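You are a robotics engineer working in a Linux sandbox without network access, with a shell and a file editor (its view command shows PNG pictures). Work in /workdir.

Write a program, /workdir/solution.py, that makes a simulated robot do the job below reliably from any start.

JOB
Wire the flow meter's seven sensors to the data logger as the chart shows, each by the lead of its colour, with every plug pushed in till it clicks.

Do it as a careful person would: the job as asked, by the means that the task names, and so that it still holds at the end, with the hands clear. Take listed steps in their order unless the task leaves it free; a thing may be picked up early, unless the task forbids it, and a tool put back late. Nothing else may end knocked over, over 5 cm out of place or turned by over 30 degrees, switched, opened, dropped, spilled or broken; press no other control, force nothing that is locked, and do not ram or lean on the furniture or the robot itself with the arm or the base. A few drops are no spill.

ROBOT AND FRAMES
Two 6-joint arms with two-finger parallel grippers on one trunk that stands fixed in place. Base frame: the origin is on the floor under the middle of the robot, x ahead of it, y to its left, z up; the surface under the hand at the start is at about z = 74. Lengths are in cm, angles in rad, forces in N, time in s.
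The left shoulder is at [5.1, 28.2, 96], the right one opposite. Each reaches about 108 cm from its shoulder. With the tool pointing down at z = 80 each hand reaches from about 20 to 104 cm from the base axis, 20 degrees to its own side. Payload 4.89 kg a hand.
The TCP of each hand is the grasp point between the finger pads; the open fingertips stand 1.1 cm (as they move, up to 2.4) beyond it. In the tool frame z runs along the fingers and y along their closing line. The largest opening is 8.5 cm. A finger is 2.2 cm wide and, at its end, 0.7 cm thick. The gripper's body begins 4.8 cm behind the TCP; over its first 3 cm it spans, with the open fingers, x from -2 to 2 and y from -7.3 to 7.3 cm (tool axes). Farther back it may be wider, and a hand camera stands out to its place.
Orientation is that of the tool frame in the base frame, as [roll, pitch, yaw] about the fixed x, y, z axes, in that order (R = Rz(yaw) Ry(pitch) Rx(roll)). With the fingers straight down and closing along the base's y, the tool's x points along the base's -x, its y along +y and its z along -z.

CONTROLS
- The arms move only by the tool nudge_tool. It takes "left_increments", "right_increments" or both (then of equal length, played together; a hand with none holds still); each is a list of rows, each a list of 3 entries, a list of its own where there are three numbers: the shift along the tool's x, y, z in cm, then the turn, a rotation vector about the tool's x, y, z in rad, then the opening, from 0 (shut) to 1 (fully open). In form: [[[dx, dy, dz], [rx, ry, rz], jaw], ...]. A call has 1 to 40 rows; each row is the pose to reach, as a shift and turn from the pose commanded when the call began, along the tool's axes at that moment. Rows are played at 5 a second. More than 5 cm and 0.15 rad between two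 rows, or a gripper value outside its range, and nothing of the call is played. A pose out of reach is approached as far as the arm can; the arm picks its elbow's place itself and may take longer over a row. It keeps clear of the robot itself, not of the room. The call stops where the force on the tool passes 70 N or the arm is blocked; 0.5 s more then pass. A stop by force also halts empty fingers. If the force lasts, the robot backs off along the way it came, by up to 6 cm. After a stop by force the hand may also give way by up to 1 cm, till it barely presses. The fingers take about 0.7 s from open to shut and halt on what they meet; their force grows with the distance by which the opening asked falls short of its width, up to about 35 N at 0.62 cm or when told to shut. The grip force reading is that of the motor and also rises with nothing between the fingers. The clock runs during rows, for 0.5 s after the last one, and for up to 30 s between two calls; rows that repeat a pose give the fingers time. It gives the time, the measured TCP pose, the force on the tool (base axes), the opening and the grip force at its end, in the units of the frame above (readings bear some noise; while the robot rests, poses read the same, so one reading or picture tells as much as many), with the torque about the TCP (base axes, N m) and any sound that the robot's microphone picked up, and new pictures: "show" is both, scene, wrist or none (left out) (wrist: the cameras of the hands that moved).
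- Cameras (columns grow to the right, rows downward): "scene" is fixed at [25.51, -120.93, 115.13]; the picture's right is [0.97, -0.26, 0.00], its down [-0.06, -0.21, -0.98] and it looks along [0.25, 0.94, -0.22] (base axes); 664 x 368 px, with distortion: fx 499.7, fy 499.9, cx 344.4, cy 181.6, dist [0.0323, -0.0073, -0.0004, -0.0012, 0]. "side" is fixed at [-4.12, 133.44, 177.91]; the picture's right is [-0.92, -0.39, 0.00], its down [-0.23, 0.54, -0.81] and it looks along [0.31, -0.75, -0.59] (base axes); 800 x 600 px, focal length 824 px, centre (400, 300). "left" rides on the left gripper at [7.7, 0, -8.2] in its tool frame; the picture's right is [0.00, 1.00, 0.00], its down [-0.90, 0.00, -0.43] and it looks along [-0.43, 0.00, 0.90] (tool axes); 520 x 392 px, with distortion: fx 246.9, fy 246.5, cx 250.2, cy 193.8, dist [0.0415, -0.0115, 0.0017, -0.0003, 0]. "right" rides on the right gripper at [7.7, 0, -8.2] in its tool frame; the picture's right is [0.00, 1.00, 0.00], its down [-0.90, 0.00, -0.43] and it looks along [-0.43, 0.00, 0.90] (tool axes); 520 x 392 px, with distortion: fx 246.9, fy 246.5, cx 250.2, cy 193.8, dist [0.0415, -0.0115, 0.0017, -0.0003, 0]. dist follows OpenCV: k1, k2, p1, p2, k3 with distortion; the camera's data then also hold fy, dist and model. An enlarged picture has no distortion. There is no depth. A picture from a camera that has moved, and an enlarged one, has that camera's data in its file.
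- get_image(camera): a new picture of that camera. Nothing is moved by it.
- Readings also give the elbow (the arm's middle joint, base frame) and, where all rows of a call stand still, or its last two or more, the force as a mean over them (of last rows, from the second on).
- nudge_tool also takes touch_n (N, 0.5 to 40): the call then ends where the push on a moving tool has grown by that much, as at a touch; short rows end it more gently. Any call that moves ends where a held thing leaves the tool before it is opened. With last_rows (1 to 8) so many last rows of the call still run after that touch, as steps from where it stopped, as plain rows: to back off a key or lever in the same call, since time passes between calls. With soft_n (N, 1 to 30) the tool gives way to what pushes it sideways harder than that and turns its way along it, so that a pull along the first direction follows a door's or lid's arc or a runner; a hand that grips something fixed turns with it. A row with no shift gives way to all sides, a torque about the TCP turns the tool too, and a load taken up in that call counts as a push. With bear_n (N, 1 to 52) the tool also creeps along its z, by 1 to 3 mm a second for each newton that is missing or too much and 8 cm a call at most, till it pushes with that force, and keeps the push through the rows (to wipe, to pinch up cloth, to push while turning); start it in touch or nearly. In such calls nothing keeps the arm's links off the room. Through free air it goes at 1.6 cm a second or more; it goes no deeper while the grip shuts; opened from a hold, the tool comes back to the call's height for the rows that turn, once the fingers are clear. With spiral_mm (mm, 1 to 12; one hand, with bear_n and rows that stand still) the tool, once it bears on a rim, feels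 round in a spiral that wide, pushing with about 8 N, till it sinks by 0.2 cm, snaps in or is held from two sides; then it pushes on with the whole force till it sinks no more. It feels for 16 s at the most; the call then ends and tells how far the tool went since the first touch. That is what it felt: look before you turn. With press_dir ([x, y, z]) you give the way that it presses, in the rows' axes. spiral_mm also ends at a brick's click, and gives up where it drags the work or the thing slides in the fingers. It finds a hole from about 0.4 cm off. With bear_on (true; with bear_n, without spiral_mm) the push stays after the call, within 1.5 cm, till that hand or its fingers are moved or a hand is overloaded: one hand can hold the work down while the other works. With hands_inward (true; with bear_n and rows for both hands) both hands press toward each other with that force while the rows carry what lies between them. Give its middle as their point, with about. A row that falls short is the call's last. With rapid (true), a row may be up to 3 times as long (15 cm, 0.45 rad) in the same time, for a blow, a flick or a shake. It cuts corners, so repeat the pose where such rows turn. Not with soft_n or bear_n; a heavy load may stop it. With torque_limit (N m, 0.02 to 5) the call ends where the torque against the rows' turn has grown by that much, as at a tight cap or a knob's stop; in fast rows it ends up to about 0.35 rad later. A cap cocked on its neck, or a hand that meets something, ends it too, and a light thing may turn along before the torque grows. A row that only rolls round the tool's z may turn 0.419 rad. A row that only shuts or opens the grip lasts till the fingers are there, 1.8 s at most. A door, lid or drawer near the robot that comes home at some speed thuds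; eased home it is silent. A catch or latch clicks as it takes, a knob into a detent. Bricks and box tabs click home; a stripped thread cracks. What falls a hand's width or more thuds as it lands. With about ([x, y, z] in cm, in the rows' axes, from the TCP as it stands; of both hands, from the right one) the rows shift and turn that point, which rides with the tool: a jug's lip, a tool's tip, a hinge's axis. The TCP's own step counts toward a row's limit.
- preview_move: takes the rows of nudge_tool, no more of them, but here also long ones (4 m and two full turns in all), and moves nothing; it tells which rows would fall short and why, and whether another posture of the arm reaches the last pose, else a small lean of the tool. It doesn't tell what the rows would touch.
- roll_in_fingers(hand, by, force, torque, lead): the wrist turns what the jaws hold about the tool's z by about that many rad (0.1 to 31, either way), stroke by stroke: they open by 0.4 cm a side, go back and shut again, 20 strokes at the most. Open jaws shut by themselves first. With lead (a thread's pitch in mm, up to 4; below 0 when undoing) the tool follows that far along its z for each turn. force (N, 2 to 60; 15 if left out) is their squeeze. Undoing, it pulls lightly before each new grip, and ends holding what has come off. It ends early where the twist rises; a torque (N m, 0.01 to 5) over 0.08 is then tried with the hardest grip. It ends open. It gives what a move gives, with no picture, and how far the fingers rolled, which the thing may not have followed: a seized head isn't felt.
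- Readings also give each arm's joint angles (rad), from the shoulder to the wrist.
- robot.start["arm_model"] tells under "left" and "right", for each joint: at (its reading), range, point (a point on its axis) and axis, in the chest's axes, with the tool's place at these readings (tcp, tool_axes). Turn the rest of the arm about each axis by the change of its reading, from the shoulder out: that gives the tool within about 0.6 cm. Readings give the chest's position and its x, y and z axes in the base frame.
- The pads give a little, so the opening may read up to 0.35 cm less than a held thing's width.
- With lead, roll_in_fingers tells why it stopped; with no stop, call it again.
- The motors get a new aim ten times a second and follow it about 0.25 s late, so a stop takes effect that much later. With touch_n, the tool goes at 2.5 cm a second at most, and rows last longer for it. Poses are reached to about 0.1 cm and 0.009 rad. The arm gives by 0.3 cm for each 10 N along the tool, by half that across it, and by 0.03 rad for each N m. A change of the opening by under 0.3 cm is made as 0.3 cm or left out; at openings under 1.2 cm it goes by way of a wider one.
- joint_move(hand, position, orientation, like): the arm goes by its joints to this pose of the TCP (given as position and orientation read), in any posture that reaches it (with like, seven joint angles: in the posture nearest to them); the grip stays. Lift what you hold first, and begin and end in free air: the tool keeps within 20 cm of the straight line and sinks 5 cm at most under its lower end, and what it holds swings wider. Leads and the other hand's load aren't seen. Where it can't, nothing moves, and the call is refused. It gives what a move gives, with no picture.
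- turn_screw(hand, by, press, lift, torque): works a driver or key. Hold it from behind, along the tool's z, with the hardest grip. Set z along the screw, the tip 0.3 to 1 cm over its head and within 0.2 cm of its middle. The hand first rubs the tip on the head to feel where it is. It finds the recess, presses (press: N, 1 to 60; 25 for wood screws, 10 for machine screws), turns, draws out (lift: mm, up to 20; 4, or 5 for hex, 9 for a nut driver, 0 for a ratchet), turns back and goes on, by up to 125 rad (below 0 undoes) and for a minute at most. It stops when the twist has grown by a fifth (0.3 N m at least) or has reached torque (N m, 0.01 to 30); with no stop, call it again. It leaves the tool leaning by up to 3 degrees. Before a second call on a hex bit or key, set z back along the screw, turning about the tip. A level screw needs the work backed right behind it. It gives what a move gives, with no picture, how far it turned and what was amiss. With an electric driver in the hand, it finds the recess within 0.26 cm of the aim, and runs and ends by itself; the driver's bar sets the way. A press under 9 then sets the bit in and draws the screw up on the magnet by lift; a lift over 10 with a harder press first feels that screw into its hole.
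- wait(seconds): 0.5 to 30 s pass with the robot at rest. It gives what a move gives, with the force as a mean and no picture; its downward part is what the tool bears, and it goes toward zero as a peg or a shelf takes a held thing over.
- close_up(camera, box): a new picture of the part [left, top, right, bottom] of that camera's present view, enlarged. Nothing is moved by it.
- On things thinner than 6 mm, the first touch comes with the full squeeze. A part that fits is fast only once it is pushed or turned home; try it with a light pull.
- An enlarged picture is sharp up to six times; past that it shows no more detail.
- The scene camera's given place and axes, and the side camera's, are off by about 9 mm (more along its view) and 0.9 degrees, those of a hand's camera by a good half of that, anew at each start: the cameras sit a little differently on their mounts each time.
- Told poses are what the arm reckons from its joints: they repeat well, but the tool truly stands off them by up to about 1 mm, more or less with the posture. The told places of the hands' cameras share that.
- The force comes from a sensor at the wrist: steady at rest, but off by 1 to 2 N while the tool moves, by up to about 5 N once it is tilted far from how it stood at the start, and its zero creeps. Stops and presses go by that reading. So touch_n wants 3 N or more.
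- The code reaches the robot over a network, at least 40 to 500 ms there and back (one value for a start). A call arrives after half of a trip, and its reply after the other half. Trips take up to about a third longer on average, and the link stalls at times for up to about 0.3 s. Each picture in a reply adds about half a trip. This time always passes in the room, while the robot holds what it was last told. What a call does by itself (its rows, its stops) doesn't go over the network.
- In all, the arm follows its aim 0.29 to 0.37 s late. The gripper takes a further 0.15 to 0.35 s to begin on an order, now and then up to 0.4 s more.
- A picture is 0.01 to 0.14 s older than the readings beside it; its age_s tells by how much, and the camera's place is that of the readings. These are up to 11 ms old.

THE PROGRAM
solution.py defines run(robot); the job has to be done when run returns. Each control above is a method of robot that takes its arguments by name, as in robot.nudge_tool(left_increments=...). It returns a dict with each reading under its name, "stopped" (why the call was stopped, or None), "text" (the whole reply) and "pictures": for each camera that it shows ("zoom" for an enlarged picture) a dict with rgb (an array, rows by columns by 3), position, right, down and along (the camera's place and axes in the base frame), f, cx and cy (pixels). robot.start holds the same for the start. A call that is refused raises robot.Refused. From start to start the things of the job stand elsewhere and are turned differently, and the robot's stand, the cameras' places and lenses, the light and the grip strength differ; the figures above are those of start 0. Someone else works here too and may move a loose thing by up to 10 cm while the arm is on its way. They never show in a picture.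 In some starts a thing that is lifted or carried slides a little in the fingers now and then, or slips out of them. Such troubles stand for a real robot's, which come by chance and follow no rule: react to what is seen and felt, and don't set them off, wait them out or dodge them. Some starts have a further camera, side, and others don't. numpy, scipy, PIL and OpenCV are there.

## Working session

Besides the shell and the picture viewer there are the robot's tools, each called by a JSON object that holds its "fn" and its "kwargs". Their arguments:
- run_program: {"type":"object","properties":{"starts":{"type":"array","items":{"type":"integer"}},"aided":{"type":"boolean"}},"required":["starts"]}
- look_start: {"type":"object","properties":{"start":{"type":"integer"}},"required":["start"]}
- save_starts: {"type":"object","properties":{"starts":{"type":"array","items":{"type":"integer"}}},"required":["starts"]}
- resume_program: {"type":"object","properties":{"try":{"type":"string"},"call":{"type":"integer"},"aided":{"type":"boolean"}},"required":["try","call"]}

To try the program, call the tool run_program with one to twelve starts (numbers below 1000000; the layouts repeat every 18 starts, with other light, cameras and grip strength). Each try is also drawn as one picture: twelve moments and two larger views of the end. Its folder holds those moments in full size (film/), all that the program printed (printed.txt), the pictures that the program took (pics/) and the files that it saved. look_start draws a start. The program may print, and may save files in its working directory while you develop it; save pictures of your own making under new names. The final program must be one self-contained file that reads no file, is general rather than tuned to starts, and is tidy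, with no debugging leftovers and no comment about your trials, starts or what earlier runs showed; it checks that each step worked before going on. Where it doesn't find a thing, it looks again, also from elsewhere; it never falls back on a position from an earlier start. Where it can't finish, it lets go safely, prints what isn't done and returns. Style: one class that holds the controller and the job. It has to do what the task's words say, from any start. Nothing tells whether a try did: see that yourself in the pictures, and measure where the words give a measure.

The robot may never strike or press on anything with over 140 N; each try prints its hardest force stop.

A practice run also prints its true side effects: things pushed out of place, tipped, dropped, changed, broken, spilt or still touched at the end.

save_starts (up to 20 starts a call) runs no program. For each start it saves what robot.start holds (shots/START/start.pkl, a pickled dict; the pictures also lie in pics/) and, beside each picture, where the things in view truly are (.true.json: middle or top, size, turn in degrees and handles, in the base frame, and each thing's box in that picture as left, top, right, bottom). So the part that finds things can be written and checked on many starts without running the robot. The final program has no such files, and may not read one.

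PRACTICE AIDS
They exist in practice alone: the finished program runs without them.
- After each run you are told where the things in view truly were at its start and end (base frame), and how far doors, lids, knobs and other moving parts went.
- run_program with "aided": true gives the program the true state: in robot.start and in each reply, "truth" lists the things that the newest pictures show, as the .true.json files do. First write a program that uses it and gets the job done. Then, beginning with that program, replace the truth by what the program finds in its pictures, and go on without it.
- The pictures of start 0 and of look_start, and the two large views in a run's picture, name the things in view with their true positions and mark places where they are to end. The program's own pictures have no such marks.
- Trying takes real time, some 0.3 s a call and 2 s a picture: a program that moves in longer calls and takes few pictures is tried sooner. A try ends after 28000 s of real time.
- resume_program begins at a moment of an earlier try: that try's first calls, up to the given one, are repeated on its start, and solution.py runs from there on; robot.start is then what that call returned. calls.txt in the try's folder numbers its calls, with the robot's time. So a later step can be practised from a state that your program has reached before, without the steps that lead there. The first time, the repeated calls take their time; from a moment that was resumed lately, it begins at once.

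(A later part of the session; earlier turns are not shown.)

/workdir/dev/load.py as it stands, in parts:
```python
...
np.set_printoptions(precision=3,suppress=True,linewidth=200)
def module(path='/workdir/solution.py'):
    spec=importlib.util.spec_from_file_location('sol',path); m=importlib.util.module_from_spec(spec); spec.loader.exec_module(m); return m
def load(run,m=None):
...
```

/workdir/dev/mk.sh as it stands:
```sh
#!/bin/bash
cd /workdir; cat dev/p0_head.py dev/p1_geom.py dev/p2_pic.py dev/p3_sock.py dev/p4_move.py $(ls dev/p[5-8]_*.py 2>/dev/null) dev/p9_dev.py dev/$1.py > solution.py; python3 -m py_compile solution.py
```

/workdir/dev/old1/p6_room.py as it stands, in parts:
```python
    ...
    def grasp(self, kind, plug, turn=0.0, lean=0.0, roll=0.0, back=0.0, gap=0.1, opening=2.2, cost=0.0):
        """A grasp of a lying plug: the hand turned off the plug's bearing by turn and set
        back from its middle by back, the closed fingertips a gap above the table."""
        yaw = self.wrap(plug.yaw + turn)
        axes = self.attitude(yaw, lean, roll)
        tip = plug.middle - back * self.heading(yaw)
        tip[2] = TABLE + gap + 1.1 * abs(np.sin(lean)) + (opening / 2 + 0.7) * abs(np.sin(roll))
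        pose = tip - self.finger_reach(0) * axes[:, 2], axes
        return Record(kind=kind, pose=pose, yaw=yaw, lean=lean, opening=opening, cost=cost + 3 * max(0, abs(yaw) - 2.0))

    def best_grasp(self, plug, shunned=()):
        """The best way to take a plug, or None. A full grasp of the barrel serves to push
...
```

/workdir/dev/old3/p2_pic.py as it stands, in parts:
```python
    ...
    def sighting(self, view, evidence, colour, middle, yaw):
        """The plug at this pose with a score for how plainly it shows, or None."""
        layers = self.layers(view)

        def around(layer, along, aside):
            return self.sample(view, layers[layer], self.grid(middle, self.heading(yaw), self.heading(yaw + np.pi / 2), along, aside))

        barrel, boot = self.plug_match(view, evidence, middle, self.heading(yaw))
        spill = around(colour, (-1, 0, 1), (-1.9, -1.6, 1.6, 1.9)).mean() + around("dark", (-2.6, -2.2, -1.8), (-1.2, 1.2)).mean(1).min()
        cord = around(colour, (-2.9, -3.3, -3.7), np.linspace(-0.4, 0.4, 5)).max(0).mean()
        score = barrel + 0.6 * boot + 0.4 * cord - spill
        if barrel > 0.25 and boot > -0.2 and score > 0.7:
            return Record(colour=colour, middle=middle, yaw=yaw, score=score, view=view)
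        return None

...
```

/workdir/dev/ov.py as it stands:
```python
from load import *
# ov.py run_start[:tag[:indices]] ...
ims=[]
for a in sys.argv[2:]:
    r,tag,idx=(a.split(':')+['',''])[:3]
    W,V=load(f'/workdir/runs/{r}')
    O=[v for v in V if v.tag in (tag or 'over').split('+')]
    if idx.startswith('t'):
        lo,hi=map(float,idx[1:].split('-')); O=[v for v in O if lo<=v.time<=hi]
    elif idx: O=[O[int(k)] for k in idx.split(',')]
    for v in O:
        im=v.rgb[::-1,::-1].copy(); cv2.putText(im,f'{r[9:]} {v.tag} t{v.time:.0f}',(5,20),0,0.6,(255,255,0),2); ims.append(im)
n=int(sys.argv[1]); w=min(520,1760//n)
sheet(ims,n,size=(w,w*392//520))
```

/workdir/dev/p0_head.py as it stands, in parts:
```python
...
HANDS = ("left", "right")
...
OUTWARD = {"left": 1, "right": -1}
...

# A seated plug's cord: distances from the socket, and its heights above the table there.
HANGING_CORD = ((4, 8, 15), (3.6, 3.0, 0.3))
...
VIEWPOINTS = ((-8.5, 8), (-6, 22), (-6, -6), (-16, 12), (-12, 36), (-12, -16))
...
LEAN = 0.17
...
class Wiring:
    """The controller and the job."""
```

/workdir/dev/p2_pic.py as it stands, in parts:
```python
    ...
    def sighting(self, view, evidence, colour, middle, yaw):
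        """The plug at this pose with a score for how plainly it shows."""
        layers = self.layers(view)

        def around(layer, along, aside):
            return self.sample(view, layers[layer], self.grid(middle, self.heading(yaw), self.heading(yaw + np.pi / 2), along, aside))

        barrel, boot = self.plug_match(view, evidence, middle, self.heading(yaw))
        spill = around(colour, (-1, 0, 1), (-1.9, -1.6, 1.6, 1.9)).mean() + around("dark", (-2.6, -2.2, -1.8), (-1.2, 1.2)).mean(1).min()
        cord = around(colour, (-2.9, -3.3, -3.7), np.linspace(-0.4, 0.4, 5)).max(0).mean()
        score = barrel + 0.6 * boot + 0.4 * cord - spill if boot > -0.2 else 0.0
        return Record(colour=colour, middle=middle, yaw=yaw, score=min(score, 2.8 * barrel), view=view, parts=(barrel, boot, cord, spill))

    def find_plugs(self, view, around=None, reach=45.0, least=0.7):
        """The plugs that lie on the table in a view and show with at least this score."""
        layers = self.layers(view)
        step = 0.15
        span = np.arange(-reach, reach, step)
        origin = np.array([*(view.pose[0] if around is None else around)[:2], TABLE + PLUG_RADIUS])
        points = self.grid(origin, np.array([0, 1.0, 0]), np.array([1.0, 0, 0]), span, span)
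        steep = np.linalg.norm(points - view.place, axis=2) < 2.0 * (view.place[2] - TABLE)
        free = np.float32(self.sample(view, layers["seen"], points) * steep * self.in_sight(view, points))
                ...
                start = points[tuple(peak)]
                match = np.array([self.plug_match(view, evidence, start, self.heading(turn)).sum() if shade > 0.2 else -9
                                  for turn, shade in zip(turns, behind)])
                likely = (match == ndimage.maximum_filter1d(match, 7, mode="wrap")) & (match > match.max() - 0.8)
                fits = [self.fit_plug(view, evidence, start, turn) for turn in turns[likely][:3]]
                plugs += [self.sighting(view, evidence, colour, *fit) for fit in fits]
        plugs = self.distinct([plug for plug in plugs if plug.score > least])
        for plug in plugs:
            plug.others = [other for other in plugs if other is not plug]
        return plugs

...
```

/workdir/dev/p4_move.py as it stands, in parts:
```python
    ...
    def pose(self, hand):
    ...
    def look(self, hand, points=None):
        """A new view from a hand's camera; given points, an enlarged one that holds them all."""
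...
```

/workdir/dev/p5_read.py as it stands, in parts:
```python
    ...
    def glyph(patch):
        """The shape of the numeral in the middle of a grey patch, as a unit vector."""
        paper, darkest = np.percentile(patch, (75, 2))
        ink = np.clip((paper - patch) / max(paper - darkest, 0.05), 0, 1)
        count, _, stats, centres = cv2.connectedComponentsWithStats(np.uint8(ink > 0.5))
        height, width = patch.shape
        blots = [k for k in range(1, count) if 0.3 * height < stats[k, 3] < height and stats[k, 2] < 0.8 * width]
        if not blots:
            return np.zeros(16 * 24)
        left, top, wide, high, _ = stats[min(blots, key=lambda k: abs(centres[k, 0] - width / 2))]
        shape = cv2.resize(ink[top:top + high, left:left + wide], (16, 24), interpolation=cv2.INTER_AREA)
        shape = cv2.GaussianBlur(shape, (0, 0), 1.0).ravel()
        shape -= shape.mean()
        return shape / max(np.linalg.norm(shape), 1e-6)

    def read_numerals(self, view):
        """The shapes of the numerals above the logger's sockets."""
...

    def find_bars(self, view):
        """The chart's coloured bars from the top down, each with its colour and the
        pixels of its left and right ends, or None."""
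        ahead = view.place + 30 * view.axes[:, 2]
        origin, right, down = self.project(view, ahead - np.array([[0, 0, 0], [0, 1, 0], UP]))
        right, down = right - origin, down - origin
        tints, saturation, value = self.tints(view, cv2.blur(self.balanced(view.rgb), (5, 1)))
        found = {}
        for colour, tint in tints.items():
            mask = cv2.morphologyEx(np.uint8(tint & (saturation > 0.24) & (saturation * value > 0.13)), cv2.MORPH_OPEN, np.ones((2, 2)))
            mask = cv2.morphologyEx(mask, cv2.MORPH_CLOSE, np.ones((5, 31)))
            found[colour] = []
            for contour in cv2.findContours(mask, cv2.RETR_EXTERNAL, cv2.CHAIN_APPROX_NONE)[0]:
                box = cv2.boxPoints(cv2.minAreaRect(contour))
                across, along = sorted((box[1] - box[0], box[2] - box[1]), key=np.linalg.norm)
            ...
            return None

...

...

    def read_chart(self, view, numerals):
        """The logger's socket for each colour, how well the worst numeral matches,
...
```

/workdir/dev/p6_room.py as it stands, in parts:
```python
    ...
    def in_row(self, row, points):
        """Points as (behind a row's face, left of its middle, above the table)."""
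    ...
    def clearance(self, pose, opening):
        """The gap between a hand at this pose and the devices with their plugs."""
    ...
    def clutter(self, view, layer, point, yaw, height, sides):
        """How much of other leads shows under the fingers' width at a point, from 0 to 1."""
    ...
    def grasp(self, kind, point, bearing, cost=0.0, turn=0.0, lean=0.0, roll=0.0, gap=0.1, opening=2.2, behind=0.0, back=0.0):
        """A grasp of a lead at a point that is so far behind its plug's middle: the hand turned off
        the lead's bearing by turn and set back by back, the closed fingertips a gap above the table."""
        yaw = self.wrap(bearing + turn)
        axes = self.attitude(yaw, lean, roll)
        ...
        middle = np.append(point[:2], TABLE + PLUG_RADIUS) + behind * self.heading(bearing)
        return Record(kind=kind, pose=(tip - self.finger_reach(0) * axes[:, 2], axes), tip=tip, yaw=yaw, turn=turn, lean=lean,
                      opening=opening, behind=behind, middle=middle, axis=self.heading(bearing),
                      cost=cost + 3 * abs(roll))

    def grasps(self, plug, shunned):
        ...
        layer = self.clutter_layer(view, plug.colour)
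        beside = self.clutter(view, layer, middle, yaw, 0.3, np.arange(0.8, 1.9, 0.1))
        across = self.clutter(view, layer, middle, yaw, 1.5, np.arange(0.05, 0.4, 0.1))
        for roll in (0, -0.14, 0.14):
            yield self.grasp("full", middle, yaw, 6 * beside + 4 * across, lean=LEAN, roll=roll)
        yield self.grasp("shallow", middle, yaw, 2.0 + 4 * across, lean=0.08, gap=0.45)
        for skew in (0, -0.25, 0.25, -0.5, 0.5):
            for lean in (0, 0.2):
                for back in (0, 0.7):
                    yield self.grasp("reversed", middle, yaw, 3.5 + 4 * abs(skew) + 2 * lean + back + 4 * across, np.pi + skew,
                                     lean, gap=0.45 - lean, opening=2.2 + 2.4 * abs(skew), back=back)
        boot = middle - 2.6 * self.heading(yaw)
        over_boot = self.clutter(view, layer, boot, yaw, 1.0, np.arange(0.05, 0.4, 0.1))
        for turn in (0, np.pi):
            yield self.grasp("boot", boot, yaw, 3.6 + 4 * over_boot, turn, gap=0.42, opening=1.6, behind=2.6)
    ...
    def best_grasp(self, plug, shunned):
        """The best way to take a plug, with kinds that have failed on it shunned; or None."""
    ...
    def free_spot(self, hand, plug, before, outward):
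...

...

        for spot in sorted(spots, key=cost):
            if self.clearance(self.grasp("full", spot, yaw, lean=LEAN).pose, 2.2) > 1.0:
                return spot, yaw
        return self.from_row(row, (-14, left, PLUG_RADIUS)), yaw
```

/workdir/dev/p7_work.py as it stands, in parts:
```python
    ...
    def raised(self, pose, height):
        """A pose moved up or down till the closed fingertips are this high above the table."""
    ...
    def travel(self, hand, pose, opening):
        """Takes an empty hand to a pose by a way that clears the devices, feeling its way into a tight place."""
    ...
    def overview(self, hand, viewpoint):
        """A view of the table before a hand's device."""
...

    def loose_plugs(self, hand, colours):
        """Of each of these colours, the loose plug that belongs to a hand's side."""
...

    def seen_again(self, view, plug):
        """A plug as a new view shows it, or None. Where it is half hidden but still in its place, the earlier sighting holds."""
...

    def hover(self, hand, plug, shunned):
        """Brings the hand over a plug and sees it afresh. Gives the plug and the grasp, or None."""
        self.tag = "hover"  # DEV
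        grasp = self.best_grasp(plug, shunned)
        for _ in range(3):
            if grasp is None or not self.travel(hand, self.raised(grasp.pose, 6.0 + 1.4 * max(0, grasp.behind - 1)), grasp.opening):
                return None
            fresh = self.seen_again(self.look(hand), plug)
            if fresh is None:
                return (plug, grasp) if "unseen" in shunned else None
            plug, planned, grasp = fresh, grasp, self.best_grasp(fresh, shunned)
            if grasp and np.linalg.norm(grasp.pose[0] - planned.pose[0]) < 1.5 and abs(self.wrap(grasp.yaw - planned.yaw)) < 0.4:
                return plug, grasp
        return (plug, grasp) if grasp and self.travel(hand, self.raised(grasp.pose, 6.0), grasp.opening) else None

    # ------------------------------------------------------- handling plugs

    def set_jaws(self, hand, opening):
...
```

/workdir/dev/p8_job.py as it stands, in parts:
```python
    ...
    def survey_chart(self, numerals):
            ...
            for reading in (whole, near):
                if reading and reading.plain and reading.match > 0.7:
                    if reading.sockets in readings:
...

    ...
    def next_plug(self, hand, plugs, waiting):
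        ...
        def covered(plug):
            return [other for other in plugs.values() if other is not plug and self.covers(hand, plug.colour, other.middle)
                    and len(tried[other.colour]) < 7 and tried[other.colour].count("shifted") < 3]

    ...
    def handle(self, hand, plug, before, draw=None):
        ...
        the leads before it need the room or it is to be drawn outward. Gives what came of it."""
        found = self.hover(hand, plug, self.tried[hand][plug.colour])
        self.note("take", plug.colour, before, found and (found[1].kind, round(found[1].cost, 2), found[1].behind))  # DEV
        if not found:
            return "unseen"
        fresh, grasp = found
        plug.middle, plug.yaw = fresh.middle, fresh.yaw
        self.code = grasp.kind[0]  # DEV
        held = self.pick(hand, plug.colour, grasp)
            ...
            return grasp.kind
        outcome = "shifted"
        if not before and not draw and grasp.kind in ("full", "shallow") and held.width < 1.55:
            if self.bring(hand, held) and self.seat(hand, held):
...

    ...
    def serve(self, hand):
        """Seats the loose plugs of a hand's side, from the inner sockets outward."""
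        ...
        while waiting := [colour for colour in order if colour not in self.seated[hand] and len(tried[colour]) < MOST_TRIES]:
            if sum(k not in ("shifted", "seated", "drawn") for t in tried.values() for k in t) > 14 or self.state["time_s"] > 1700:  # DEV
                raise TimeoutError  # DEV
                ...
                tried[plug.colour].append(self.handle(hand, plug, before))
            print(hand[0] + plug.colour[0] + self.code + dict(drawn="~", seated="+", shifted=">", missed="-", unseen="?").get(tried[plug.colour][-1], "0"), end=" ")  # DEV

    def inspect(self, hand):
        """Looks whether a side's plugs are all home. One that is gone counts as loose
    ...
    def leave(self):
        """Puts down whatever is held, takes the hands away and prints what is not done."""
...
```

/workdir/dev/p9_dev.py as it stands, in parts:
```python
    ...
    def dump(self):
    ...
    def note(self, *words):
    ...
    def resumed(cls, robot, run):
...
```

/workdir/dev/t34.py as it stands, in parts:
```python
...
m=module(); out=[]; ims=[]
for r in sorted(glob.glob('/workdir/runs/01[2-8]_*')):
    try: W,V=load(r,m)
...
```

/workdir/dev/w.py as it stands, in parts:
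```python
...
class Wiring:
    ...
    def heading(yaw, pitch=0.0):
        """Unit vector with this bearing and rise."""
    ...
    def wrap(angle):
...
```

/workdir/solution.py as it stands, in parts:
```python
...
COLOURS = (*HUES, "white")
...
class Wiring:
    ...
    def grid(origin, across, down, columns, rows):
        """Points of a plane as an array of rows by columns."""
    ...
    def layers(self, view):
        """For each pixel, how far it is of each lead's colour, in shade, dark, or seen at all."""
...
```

View /workdir/dev/show.png

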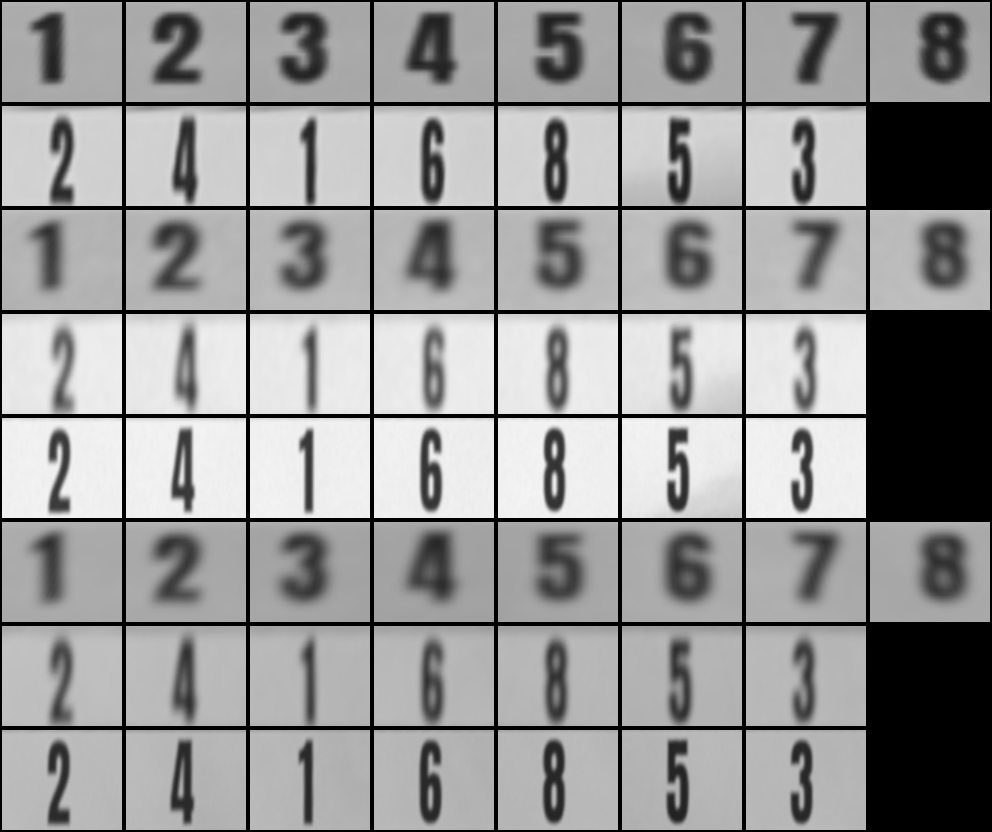

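```bash
cd /workdir/dev; python3 - <<'E'
p=open('p5_read.py').read()
p=p.replace('''    def find_bars(self, view):
        """The chart's coloured bars from the top down, each with its colour and the
        pixels of its left and right ends, or None."""''','''    def find_bars(self, view, palest):
        """The chart's coloured bars from the top down, each with its colour and the
        pixels of its left and right ends, or None. Their saturation is at least palest."""''')
p=p.replace("(saturation > 0.24) & (saturation * value > 0.13)","(saturation > palest) & (saturation * value > 0.13)")
p=p[:p.index("    def read_chart(")]+'''    def read_lines(self, view, numerals, bars, white):
        """The logger's socket for each colour if the white bar is in this line of the chart, how well the worst
        numeral matches, and the pixels that bound the numerals and bars; None if the bars do not lie so."""
        pixels = np.vstack([bar.ends for bar in bars])
        lines = [line for line in range(len(COLOURS)) if line != white]
        places = np.float32([(end, line) for line in lines for end in (0, 1)])
        homography = cv2.findHomography(places, pixels)[0]
        spacing = np.linalg.norm(pixels[0] - pixels[-2]) / 6
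        if homography is None or np.abs(cv2.perspectiveTransform(places[None], homography) - pixels).mean() > 0.08 * spacing:
            return None
        cell = self.grid(np.zeros(2), np.array([1.0, 0]), np.array([0, 1.0]), np.arange(1.08, 1.4, 0.004), np.arange(-0.46, 0.46, 0.014))
        cells = [cv2.perspectiveTransform(cell + (0, line), homography).astype(np.float32) for line in (*lines, white)]
        shapes = [self.glyph(cv2.remap(self.layers(view)["grey"], points, None, cv2.INTER_CUBIC)) for points in cells]
        likeness = shapes @ numerals.T
        lines, sockets = optimize.linear_sum_assignment(-likeness)
        bounds = cv2.perspectiveTransform(np.float32([[(-0.1, -1), (1.5, -1), (-0.1, 7), (1.5, 7)]]), homography)[0]
        self.likeness = likeness  # DEV
        return Record(sockets=dict(zip([bar.colour for bar in bars] + ["white"], sockets)), bounds=bounds,
                      margin=np.diff(np.sort(likeness)[:, -2:]).min(),  # DEV
                      match=likeness[lines, sockets].min(), plain=(likeness.argmax(1) == sockets).all())

    def read_chart(self, view, numerals):
        """The best reading of the chart in a view, or None."""
        stacks = filter(None, [self.find_bars(view, palest) for palest in (0.17, 0.24, 0.34)])
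        readings = [self.read_lines(view, numerals, bars, white) for bars in stacks for white in range(len(COLOURS))]
        return max(filter(None, readings), key=lambda reading: reading.match, default=None)
'''
open('p5_read.py','w').write(p)
E
./mk.sh x3; cat > t36.py <<'E'
from load import *
import glob
src=open('/workdir/solution.py').read()
for sig in sys.argv[1:]:
    open('/tmp/s.py','w').write(src.replace("cv2.GaussianBlur(shape, (0, 0), 1.0)",f"cv2.GaussianBlur(shape, (0, 0), {sig})"))
    m=module('/tmp/s.py'); R=[]
    for r in sorted(glob.glob('/workdir/runs/01[2-8]_*')):
        try: W,V=load(r,m)
        except Exception as e: continue
        rows=[v for v in V if v.tag=='row' and v.hand=='right']
        if not rows: continue
        W.calibrated=False
        N=W.read_numerals(rows[-1])
        for k,v in enumerate([v for v in V if v.tag=='chart']):
            c=W.read_chart(v,N)
            if c is None or c.sockets!=W.targets['right'] or not c.plain: print(r[-11:],k,c and (c.sockets==W.targets['right'],c.plain,c.match))
            else: R.append((c.match,c.margin))
    print(sig,len(R),np.percentile(R,[0,5,20,50],axis=0).T)
E
python3 t36.py 1.0 1.5 2.0
```

```text
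1.0 125 [[0.539 0.686 0.796 0.892]
 [0.075 0.109 0.144 0.18 ]]
1.5 125 [[0.423 0.602 0.765 0.872]
 [0.088 0.119 0.178 0.227]]
2.0 125 [[0.281 0.487 0.707 0.841]
 [0.07  0.107 0.196 0.261]]
```

```bash
cd /workdir/dev; python3 - <<'E'
def sub(f,a,b):
    p=open(f).read(); assert p.count(a)==1,(f,a,p.count(a)); open(f,'w').write(p.replace(a,b))
sub('p8_job.py','reading.match > 0.7','reading.match > 0.5')
sub('p2_pic.py',', view=view, parts=(barrel, boot, cord, spill))',', view=view)')
sub('p2_pic.py','reach=45.0, least=0.7):','reach=45.0, least=PLAIN):')
sub('p2_pic.py','plug.others = [other for other in plugs if other is not plug]','plug.others = [other for other in plugs if other is not plug and other.score > PLAIN]')
sub('p0_head.py','# A seated plug\'s cord:','# The scores from which a plug in a picture counts as seen plainly, and faintly.\nPLAIN = 0.7\nFAINT = 0.25\n\n# A seated plug\'s cord:')
sub('p6_room.py','''        beside = self.clutter(view, layer, middle, yaw, 0.3, np.arange(0.8, 1.9, 0.1))
        across = self.clutter(view, layer, middle, yaw, 1.5, np.arange(0.05, 0.4, 0.1))
        for roll in (0, -0.14, 0.14):
            yield self.grasp("full", middle, yaw, 6 * beside + 4 * across, lean=LEAN, roll=roll)
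        yield self.grasp("shallow", middle, yaw, 2.0 + 4 * across, lean=0.08, gap=0.45)
        for skew in (0, -0.25, 0.25, -0.5, 0.5):
            for lean in (0, 0.2):
                for back in (0, 0.7):
                    yield self.grasp("reversed", middle, yaw, 3.5 + 4 * abs(skew) + 2 * lean + back + 4 * across, np.pi + skew,
                                     lean, gap=0.45 - lean, opening=2.2 + 2.4 * abs(skew), back=back)
''','''        across = self.clutter(view, layer, middle, yaw, 1.5, np.arange(0.05, 0.4, 0.1))
        yield self.grasp("shallow", middle, yaw, 2.0 + 4 * across, lean=0.08, gap=0.45)
        for skew, cost in ((0, 0), (-0.25, 2.1), (0.25, 2.1), (-0.5, 2.6), (0.5, 2.6)):
            opening = 2.2 + 2.4 * abs(skew)
            beside = self.clutter(view, layer, middle, yaw + skew, 0.3, np.arange(0.8, opening / 2 + 0.75, 0.1))
            for roll in (0, -0.14, 0.14):
                yield self.grasp("full", middle, yaw, cost + 6 * beside + 4 * across, skew, LEAN, roll, opening=opening)
            for lean in (0, 0.2):
                for back in (0, 0.7):
                    yield self.grasp("reversed", middle, yaw, 3.5 + 4 * abs(skew) + 2 * lean + back + 4 * across, np.pi + skew,
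                                     lean, gap=0.45 - lean, opening=opening, back=back)
''')
sub('p6_room.py','''        the lead's bearing by turn and set back by back, the closed fingertips a gap above the table."""''','''        the lead's bearing by turn and set back by back, the closed fingertips a gap above the table.
        As they close, the fingers turn the plug square to them."""''')
sub('p6_room.py','''yaw=yaw, turn=turn, lean=lean,
                      opening=opening, behind=behind, middle=middle, axis=self.heading(bearing),
                      cost=cost + 3 * abs(roll))''','''yaw=yaw, lean=lean,
                      turn=round(2 * turn / np.pi) * np.pi / 2, opening=opening, behind=behind, middle=middle,
                      axis=self.heading(bearing), cost=cost + 3 * abs(roll))''')
sub('p6_room.py','''        for spot in sorted(spots, key=cost):
            if self.clearance(self.grasp("full", spot, yaw, lean=LEAN).pose, 2.2) > 1.0:
''','''        sprung_back = yaw + self.wrap(plug.yaw - yaw) / 2
        for spot in sorted(spots, key=cost):
            if all(self.clearance(self.grasp("full", spot, bearing, lean=LEAN).pose, 2.2) > 1.0 for bearing in (yaw, sprung_back)):
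''')
p=open('p7_work.py').read()
a=p.index('    def loose_plugs('); b=p.index('    def seen_again(')
p=p[:a]+'''    def half_hidden(self, views):
        """The plugs that show, if only faintly, at the same place in several views; the surest first."""
        plugs = [plug for view in views for plug in self.find_plugs(view, least=FAINT)]

        def support(plug):
            return sum(other.score for other in plugs if other.colour == plug.colour
                       and np.linalg.norm(other.middle - plug.middle) < 0.8 and abs(self.wrap(other.yaw - plug.yaw)) < 0.5)

        return sorted((plug for plug in plugs if support(plug) > 0.9), key=lambda plug: -support(plug) - plug.score)

    def loose_plugs(self, hand, colours):
        """Of each of these colours, the loose plug that belongs to a hand's side."""
        plugs, views = {}, []
        middle = np.mean([row.middle for row in self.rows.values()], 0)

        def adopt(sightings):
            for plug in sightings:
                own_end = OUTWARD[hand] * (plug.middle[1] - middle[1] + 10 * np.sin(plug.yaw)) > 0
                if plug.colour in colours and (own_end or any(plug.colour in seated for seated in self.seated.values())):
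                    plugs.setdefault(plug.colour, plug)

        for viewpoint in VIEWPOINTS:
            views.append(self.overview(hand, viewpoint))
            adopt(sorted(self.find_plugs(views[-1]), key=lambda plug: -OUTWARD[hand] * plug.middle[1]))
            if len(plugs) == len(colours):
                return plugs
            if plugs and len(views) >= 3:
                break
        adopt(self.half_hidden(views))
        return plugs

'''+p[b:]
a=p.index('    def hover('); b=p.index('    # ------------------------------------------------------- handling plugs')
p=p[:a]+'''    def hover(self, hand, plug, shunned):
        """Brings the hand over a plug and sees it afresh. Gives the plug and its grasp: without the
        plug if the hand cannot get there, and neither if the plug is gone or cannot be grasped."""
        self.tag = "hover"  # DEV
        grasp = self.best_grasp(plug, shunned)
        for _ in range(3):
            if grasp is None or not self.travel(hand, self.raised(grasp.pose, 6.0 + 1.4 * max(0, grasp.behind - 1)), grasp.opening):
                return None, grasp
            fresh = self.seen_again(self.look(hand), plug)
            if fresh is None:
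                return (plug, grasp) if "unseen" in shunned else (None, None)
            plug, planned, grasp = fresh, grasp, self.best_grasp(fresh, shunned)
            if grasp and np.linalg.norm(grasp.pose[0] - planned.pose[0]) < 1.5 and abs(self.wrap(grasp.yaw - planned.yaw)) < 0.4:
                return plug, grasp
        return plug if grasp and self.travel(hand, self.raised(grasp.pose, 6.0), grasp.opening) else None, grasp

'''+p[b:]
open('p7_work.py','w').write(p)
sub('p8_job.py','''        found = self.hover(hand, plug, self.tried[hand][plug.colour])
        self.note("take", plug.colour, before, found and (found[1].kind, round(found[1].cost, 2), found[1].behind))  # DEV
        if not found:
            return "unseen"
        fresh, grasp = found
''','''        fresh, grasp = self.hover(hand, plug, self.tried[hand][plug.colour])
        self.note("take", plug.colour, before, fresh and round(fresh.score, 2), grasp and (grasp.kind, round(grasp.cost, 2), grasp.behind, grasp.opening))  # DEV
        if fresh is None:
            return grasp.kind if grasp else "unseen"
''')
sub('p8_job.py','''        self.code = grasp.kind[0]  # DEV''','''        self.code = grasp.kind[0].upper() if grasp.kind == "full" and grasp.opening > 2.3 else grasp.kind[0]  # DEV''')
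sub('p8_job.py','outcome = "shifted"\n','outcome = "cleared" if before else "shifted"\n')
sub('p8_job.py','tried[other.colour].count("shifted") < 3]','tried[other.colour].count("cleared") < 3]')
sub('p8_job.py','("shifted", "seated", "drawn")','("shifted", "cleared", "seated", "drawn")')
sub('p8_job.py','shifted=">",','shifted=">", cleared="]",')
E
./mk.sh x3; cat > t39.py <<'E'
from load import *
m=module()
for r,ts,c in (('018_start78',(807,812,830,835,853),'blue'),('018_start73',(592,597,617,622,654,851),'yellow'),('018_start74',(764,794,825),'orange')):
    W,V=load('/workdir/runs/'+r,m)
    for v in V:
        if round(v.time) in ts:
            W.seated=v.seated
            for p in W.find_plugs(v):
                if p.colour==c:
                    g=W.best_grasp(p,[]); print(r,round(v.time),v.tag,W.in_row(W.rows['right'],p.middle)[:2].round(1),round(p.yaw,2),g.kind,round(g.cost,2),round(g.yaw,2),g.opening,round(W.clearance(g.pose,g.opening),2))
W,V=load('/workdir/runs/018_start78',m)
for lo,hi in ((930,941),(969,978),(1060,1080)):
    S=[v for v in V if lo<v.time<hi and v.tag=='over']; W.seated=S[0].seated
    H=W.half_hidden(S); print([(p.colour[0],p.middle[:2].round(1).tolist(),round(float(p.score),2)) for p in H if p.colour not in W.seated['right'] or p.score<0.7])
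    p=[p for p in H if p.colour=='blue'][0]; sh=[]
    for k in range(5):
        g=W.best_grasp(p,sh); print('   ',g.kind,round(g.cost,2),round(g.yaw,2),g.opening,g.behind); sh.append(g.kind)
E
python3 t39.py; python3 fake.py 017_start62 2 | tail -3; cat x6.py; grep -n "" /workdir/runs/018_start78/calls.txt | awk '$0~/ 10[56][0-9]\./' | head -8 | cut -c1-150
```

```text
018_start78 807 over [-7.5 -2.7] -2.08 full 2.43 -1.83 2.8000000000000003 0.48
018_start78 812 hover [-7.4 -2.6] -2.07 full 3.24 -1.82 2.8000000000000003 0.47
018_start78 830 over [-7.9 -1.2] -2.15 full 2.82 -1.9 2.8000000000000003 0.69
018_start78 835 hover [-7.9 -1.2] -2.15 reversed 3.5 0.99 2.2 1.71
018_start78 853 over [-8.5 -0.4] -2.23 full 3.16 -1.98 2.8000000000000003 1.17
018_start73 592 over [-6.8 -1.6] -2.2 full 2.85 -1.95 2.8000000000000003 0.62
018_start73 597 hover [-6.7 -1.7] -2.18 reversed 3.57 0.96 2.2 0.7
018_start73 617 over [-7.9 -0.4] -2.25 full 2.51 -2.0 2.8000000000000003 0.44
018_start73 622 hover [-7.8 -0.4] -2.26 full 3.46 -2.01 2.8000000000000003 0.36
018_start73 654 over [-8.9  1.3] -2.12 full 0.14 -2.12 2.2 0.49
018_start73 851 over [-11.3   5. ] -1.84 full 0.25 -1.84 2.2 2.38
018_start74 764 hover [ -9.4 -23.5] -1.68 full 0.0 -1.68 2.2 2.72
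018_start74 794 hover [-12.6 -22.9] -1.95 full 1.39 -1.95 2.2 2.94
018_start74 825 hover [-16.2 -23.3] -1.97 full 0.02 -1.97 2.2 5.5
[('g', [57.9, -39.6], 1.71), ('p', [55.5, -38.6], 1.72), ('g', [57.9, -39.5], 1.48), ('g', [57.9, -39.5], 1.47), ('p', [55.5, -38.5], 1.41), ('p', [55.5, -38.5], 1.4), ('b', [64.0, -24.7], 0.52), ('b', [64.0, -24.8], 0.47), ('b', [63.8, -24.9], 0.3)]
    full 14.33 -2.0 2.8000000000000003 0.0
    reversed 14.42 0.9 2.2 0.0
    ends 15.02 -0.68 5.0 0.0
    full 17.33 -2.0 2.8000000000000003 0.0
    reversed 17.42 0.9 2.2 0.0
[('g', [59.8, -38.8], 1.7), ('p', [55.5, -38.6], 1.67), ('g', [59.8, -38.8], 1.49), ('p', [55.5, -38.5], 1.49), ('g', [59.8, -38.7], 1.42), ('p', [55.5, -38.5], 1.41), ('b', [64.0, -24.8], 0.55), ('b', [64.0, -24.8], 0.44), ('b', [63.8, -24.9], 0.28)]
    full 14.31 -2.0 2.8000000000000003 0.0
    reversed 14.33 0.89 2.2 0.0
    ends 14.93 -0.68 5.0 0.0
    full 17.31 -2.0 2.8000000000000003 0.0
    reversed 17.33 0.89 2.2 0.0
[('b', [64.2, -24.7], 0.5), ('b', [64.1, -24.9], 0.43), ('b', [63.9, -24.9], 0.38)]
    reversed 14.33 0.86 2.2 0.0
    ends 14.93 -0.71 5.0 0.0
    full 17.01 -2.03 2.8000000000000003 0.0
    reversed 17.33 0.86 2.2 0.0
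    ends 17.93 -0.71 5.0 0.0
lof+ lp? lpc] lbc] lpc> lwb] lwb] lp~ lg? lpf~ lgb] lpe~ lbc] lbc] lgb] lgb] lpc] lwb> lw? lwb> lwf+ lrf+ lyf+ lgs+ lbc> lbf+ lpc> lpf+ rwf] rwf] rwf] rr? rr? rr? rr? rr? rr? rrc] rbe> rb? rbf+ ro? roc] roc] ryf+ rwf- rwf+ rob> rgb> rgb> rof+ rgb> rgb> rgb> rgb> rgb] rps+ rgc> rrf+ rgb> rgc> rgb> rg? rgb> rgf+ 635


def run(robot):
    job = Wiring.resumed(robot, "013_start34")
    job.seated = {h: {c: True for c in COLOURS} for h in HANDS}
    job.seated["right"]["yellow"] = False
    job.seated["left"]["green"] = False
    job.pressed_again = set()
    try:
        job.wire()
        for h in HANDS:
            for c in COLOURS:
                job.press_again(h, c)
            job.inspect(h)
            job.park(h)
        job.leave()
    finally:
        job.dump()
409:409 1050.5 s nudge_tool
410:410 1052.6 s nudge_tool
411:411 1054.8 s nudge_tool
412:412 1056.1 s nudge_tool
413:413 1057.6 s nudge_tool
414:414 1060.8 s nudge_tool
415:415 1060.8 s get_image
416:416 1063.6 s nudge_tool
```

```bash
cd /workdir/dev; sed -i 's|((0, 0), (-0.25, 2.1), (0.25, 2.1), (-0.5, 2.6), (0.5, 2.6))|((0, 0), (-0.25, 1.3), (0.25, 1.3), (-0.5, 2.1), (0.5, 2.1))|' p6_room.py; cat > x7.py <<'E'


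def run(robot):
    job = Wiring.resumed(robot, "018_start78")
    job.seated = {h: {c: True for c in COLOURS} for h in HANDS}
    del job.seated["right"]["blue"]
    try:
        job.serve("right")
        print(job.inspect("right"))
        job.leave()
    finally:
        job.dump()
E
./mk.sh x7
```

```text
(no output)
```

{"fn": "resume_program", "kwargs": {"try": "018_start78", "call": 413}}

```text
start 78: the program ran to its end; ended at 1255 s after 90 calls; force stops 0; side effects: none; picture: runs/019_start78/film.png
truly, at the start (base frame, cm): red lead middle [51.8, -12.8, 74.2]; red plug middle [51.9, 19.2, 74.7], turned 180.0 degrees; red plug middle [51.8, -44.7, 74.7], turned -1.0 degrees; yellow lead middle [60.2, -3.0, 74.2]; yellow plug middle [60.2, 29.0, 74.7], turned -180.0 degrees; yellow plug middle [60.2, -35.0, 74.7], turned 0.0 degrees; blue lead middle [68.8, -12.0, 74.3]; blue plug middle [65.5, 19.3, 74.8], turned -163.0 degrees; blue plug middle [68.0, -43.9, 74.7], turned -1.0 degrees; green lead middle [57.2, -9.3, 74.2]; green plug middle [57.6, 22.7, 74.7], turned 179.0 degrees; green plug middle [56.8, -41.3, 74.7], turned -1.0 degrees; white lead middle [66.9, -4.3, 74.2]; white plug middle [68.6, 27.4, 74.7], turned -179.0 degrees; white plug middle [66.7, -36.1, 74.7], turned -2.0 degrees; purple lead middle [54.3, -2.5, 74.2]
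truly, at the end (base frame, cm): red lead middle [58.9, 3.3, 75.3]; red plug middle [71.0, 26.5, 77.6], turned 91.0 degrees; red plug middle [71.0, -14.8, 77.6], turned 91.0 degrees; yellow lead middle [59.4, -0.6, 75.3]; yellow plug middle [71.0, 22.0, 77.6], turned 91.0 degrees; yellow plug middle [70.9, -22.5, 77.6], turned 90.0 degrees; blue lead middle [61.0, -2.2, 75.6]; blue plug middle [71.0, 17.5, 77.6], turned 92.0 degrees; blue plug middle [71.0, -10.9, 77.6], turned -89.0 degrees; green lead middle [58.6, -9.1, 75.1]; green plug middle [71.0, 13.0, 77.6], turned 91.0 degrees; green plug middle [71.0, -30.4, 77.6], turned 92.0 degrees; white lead middle [64.9, -5.7, 75.2]; white plug middle [71.0, 8.5, 77.6], turned 91.0 degrees; white plug middle [71.0, -18.6, 77.6], turned -95.0 degrees; purple lead middle [57.9, -16.6, 75.3]
rbr0 rbe> rbF+ !rg 0.17 !rw 0.23 False
```

```bash
cd /workdir/dev; cut -c1-175 /workdir/runs/019_start78/trace.txt | grep -v "^over" | tail -72;  python3 ov.py 3 019_start78:hover+held 019_start78:over:-1
```

```text
# 1080.0 plugs right [('b', [-8.3, -0.2], -2.3)]
hover r 1091.0 [64.13, -24.75, 82.45] [-3.141, 0.005, -2.281] F [-0.5, 0.2, 1.3] w 2.16 0.1   
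# 1091.0 take blue [] 0.52 ('reversed', 14.27, 0.0, 2.2)
pick r 1094.9 [64.25, -24.79, 78.54] [-3.14, -0.003, -2.274] F [-0.3, 0.0, 2.0] w 2.21 0.1   stopped in row 14 (right hand): the force on the tool changed by as much as was as
pick r 1095.8 [64.26, -24.79, 78.55] [-3.14, -0.003, -2.274] F [-0.4, -0.1, 1.9] w 2.21 0.1   
pick r 1097.5 [64.24, -24.7, 83.43] [-3.14, -0.003, -2.274] F [-0.7, -0.2, 0.3] w 2.16 0.1   
# 1119.9 plugs right [('b', [-8.3, -0.2], -2.3)]
hover r 1131.3 [64.09, -24.57, 82.4] [3.136, 0.098, 2.454] F [-0.4, -0.2, 1.1] w 5.04 0.1   
# 1131.3 take blue [] 0.64 ('ends', 15.07, 0.0, 5.0)
pick r 1135.5 [64.06, -24.55, 77.51] [-3.142, 0.105, 2.447] F [-0.8, 0.0, 3.9] w 5.04 0.4   
pick r 1137.6 [64.06, -24.59, 77.43] [-3.142, 0.101, 2.447] F [-0.6, -0.6, 3.9] w 3.07 44.5   
shift r 1142.2 [62.83, -30.68, 78.9] [-3.138, 0.098, 3.011] F [0.0, 0.6, 0.6] w 3.07 44.6   
shift r 1143.9 [62.8, -30.66, 77.8] [-3.138, 0.098, 3.011] F [-1.3, -0.6, 2.4] w 3.07 44.4   stopped in row 5 (right hand): the force on the tool changed by as much as was ask
shift r 1145.2 [62.78, -30.66, 77.83] [-3.138, 0.098, 3.011] F [-0.7, -0.2, 1.0] w 4.99 0.1   
shift r 1147.0 [62.63, -30.65, 83.43] [-3.138, 0.098, 3.011] F [-0.5, -0.3, 0.0] w 4.99 0.0   
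# 1149.3 plugs right [('b', [-11.0, -5.6], -1.9)]
hover r 1154.4 [61.35, -30.67, 82.41] [-3.138, -0.002, -1.92] F [-1.3, -0.3, 1.2] w 2.16 0.1   
hover r 1160.3 [61.64, -29.68, 82.41] [-3.138, 0.073, 1.476] F [-1.1, -0.4, 0.9] w 2.16 0.1   
hover r 1161.7 [61.65, -29.59, 82.47] [-3.142, 0.081, 1.218] F [-1.0, -0.7, 0.6] w 2.16 0.1   
hover r 1164.1 [64.28, -24.21, 90.81] [-3.141, -0.002, 1.309] F [-0.7, -0.2, 0.6] w 1.48 0.0   
hover r 1167.1 [61.57, -30.25, 82.4] [3.136, 0.169, 0.971] F [-0.9, 0.5, 0.5] w 2.76 0.0   
# 1167.1 take blue [] 0.8 ('full', 3.9, 0.0, 2.8000000000000003)
pick r 1171.2 [61.53, -30.17, 76.71] [-3.14, 0.175, 0.972] F [-0.6, 0.1, 1.3] w 2.76 0.1   
pick r 1172.5 [61.52, -30.16, 76.71] [-3.14, 0.175, 0.974] F [-1.0, 0.2, 1.2] w 1.4 44.5   
carry r 1181.2 [66.66, -21.98, 84.82] [-3.138, 0.168, 1.677] F [-0.8, -1.3, 0.3] w 1.4 44.9   
carry r 1188.0 [68.01, -10.83, 79.56] [-3.14, 0.181, 3.138] F [-0.8, -1.6, 1.1] w 1.4 44.4   
# 1188.0 held blue [-0.09  0.    2.01] [-0.98  0.    0.17] -> [-0.49 -0.02  1.92] [-0.99 -0.12  0.09] 0.55
push r 1189.6 [68.57, -10.54, 79.57] [-3.142, 0.093, 3.142] F [-1.6, -2.2, 0.8] w 1.35 44.7   
push r 1192.5 [69.92, -10.6, 79.48] [-3.141, 0.094, 3.14] F [-1.5, -2.0, 0.5] w 1.35 44.7   stopped in row 11 (right hand): the force on the tool changed by as much as was ask
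push r 1194.7 [69.94, -10.58, 79.52] [-3.138, 0.079, 3.14] F [-19.8, -5.4, 5.1] w 1.35 45.3   
# 1194.7 pushed blue 20 0.1 0.63 False
push r 1196.8 [69.99, -10.58, 79.55] [-3.136, 0.068, 3.138] F [-31.1, -7.8, 7.4] w 1.35 45.2   
# 1196.8 pushed blue 32 0.1 0.66 False
push r 1198.9 [70.38, -10.78, 79.65] [-3.127, 0.057, 3.136] F [-44.1, -15.4, 11.6] w 1.35 45.4   
# 1198.9 pushed blue 45 0.1 1.03 False
push r 1201.0 [70.33, -10.83, 79.58] [-3.135, 0.092, 3.136] F [-5.7, -9.5, 3.7] w 1.35 45.1   
miss r 1203.6 [67.8, -10.26, 79.46] [3.134, 0.091, -3.138] F [0.0, -2.5, 0.8] w 1.35 44.6   
# 1203.6 held blue [-0.49 -0.02  1.92] [-0.99 -0.12  0.09] -> [0.21 0.03 1.46] [-0.96 -0.    0.28] 0.86
push r 1205.6 [68.97, -10.87, 79.17] [3.14, 0.283, 3.141] F [-1.2, -0.9, 1.0] w 1.35 44.5   
push r 1207.5 [69.58, -10.85, 79.1] [3.14, 0.283, 3.141] F [-0.8, -1.4, 0.3] w 1.35 45.5   stopped in row 7 (right hand): the force on the tool changed by as much as was asked
push r 1209.6 [70.12, -10.82, 79.14] [-3.14, 0.27, 3.14] F [-18.9, -5.7, 3.7] w 1.35 44.8   
# 1209.6 pushed blue 20 -0.14 0.38 False
push r 1211.7 [70.56, -10.86, 79.13] [-3.138, 0.269, -3.14] F [-32.0, -6.0, 5.8] w 1.35 44.5 snap  
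# 1211.7 pushed blue 32 -0.14 0.82 True
push r 1213.8 [70.56, -10.86, 79.13] [-3.136, 0.269, -3.14] F [-31.9, -5.4, 5.7] w 1.35 44.7   
push r 1216.0 [70.54, -10.87, 79.1] [-3.14, 0.283, -3.14] F [-4.5, -2.2, 0.4] w 1.35 44.3   
push r 1217.3 [70.62, -10.82, 79.15] [-3.14, 0.283, -3.14] F [-0.6, -0.8, 0.6] w 2.37 0.0   
push r 1218.8 [70.17, -10.8, 83.33] [-3.14, 0.283, -3.14] F [-0.7, -0.7, 0.3] w 2.37 0.0   
# 1221.8 stands red -0.24 0.02 -0.05 0.95 -0.49
# 1221.8 stands orange -0.24 -0.16 -0.09 0.97 0.14
# 1221.8 stands yellow -0.25 -0.08 -0.05 0.97 -0.03
# 1221.8 stands green -0.07 0.01 -0.06 0.71 0.29
# 1221.8 stands purple -0.15 -0.03 -0.02 0.52 0.47
# 1221.8 stands white -0.01 0.13 -0.1 0.75 -0.11
# 1221.8 stands blue -0.27 0.02 -0.02 0.88 -0.03
anew r 1224.9 [68.87, -30.35, 82.74] [-3.137, 0.171, 3.14] F [-0.7, -0.6, 1.1] w 2.55 0.0   
anew r 1228.0 [70.05, -30.38, 79.48] [3.14, 0.169, 3.138] F [-0.5, -0.8, 1.6] w 2.55 0.0   
anew r 1229.3 [70.05, -30.37, 79.48] [3.138, 0.169, 3.138] F [-0.7, -0.4, 1.2] w 1.4 45.5   
anew r 1231.5 [70.11, -30.36, 79.49] [3.14, 0.147, -3.141] F [-31.5, -0.9, 7.1] w 1.35 44.8   
anew r 1233.6 [70.06, -30.37, 79.44] [3.138, 0.164, 3.141] F [-3.4, 1.5, 1.7] w 1.35 44.5   
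anew r 1234.9 [70.2, -30.41, 79.45] [3.138, 0.164, 3.141] F [-1.0, -0.9, 0.6] w 2.55 0.1   
anew r 1236.4 [69.91, -30.45, 83.39] [3.138, 0.164, 3.141] F [-0.9, -0.6, 0.0] w 2.55 0.2   
anew r 1238.4 [68.99, -18.59, 82.64] [-3.138, 0.173, -3.141] F [-0.3, -0.9, 0.7] w 2.55 0.1   
anew r 1241.3 [70.01, -18.62, 79.59] [-3.14, 0.173, -3.141] F [-0.6, -0.8, 1.4] w 2.55 0.0   
anew r 1242.6 [70.01, -18.62, 79.59] [-3.14, 0.173, -3.14] F [-1.0, -0.7, 1.1] w 1.43 45.0   
anew r 1244.7 [70.1, -18.64, 79.63] [-3.133, 0.145, -3.138] F [-32.6, -4.2, 9.6] w 1.43 44.5   
anew r 1246.8 [70.04, -18.65, 79.55] [-3.138, 0.169, -3.14] F [-3.8, -1.4, 1.7] w 1.43 44.4   
anew r 1248.2 [70.14, -18.64, 79.55] [-3.138, 0.169, -3.14] F [-0.9, -0.9, 1.1] w 2.55 0.0   
anew r 1249.7 [69.87, -18.66, 83.43] [-3.138, 0.169, -3.14] F [-0.8, -0.7, 0.4] w 2.6 0.1   
anew l 1250.8 [38.03, 71.98, 108.05] [3.138, -0.002, -2.641] F [-0.6, 0.6, -0.1] w 8.48 0.1   
anew r 1255.1 [37.71, -71.96, 107.75] [3.135, 0.002, 2.639] F [-1.1, 0.3, 1.0] w 8.48 0.2   
```

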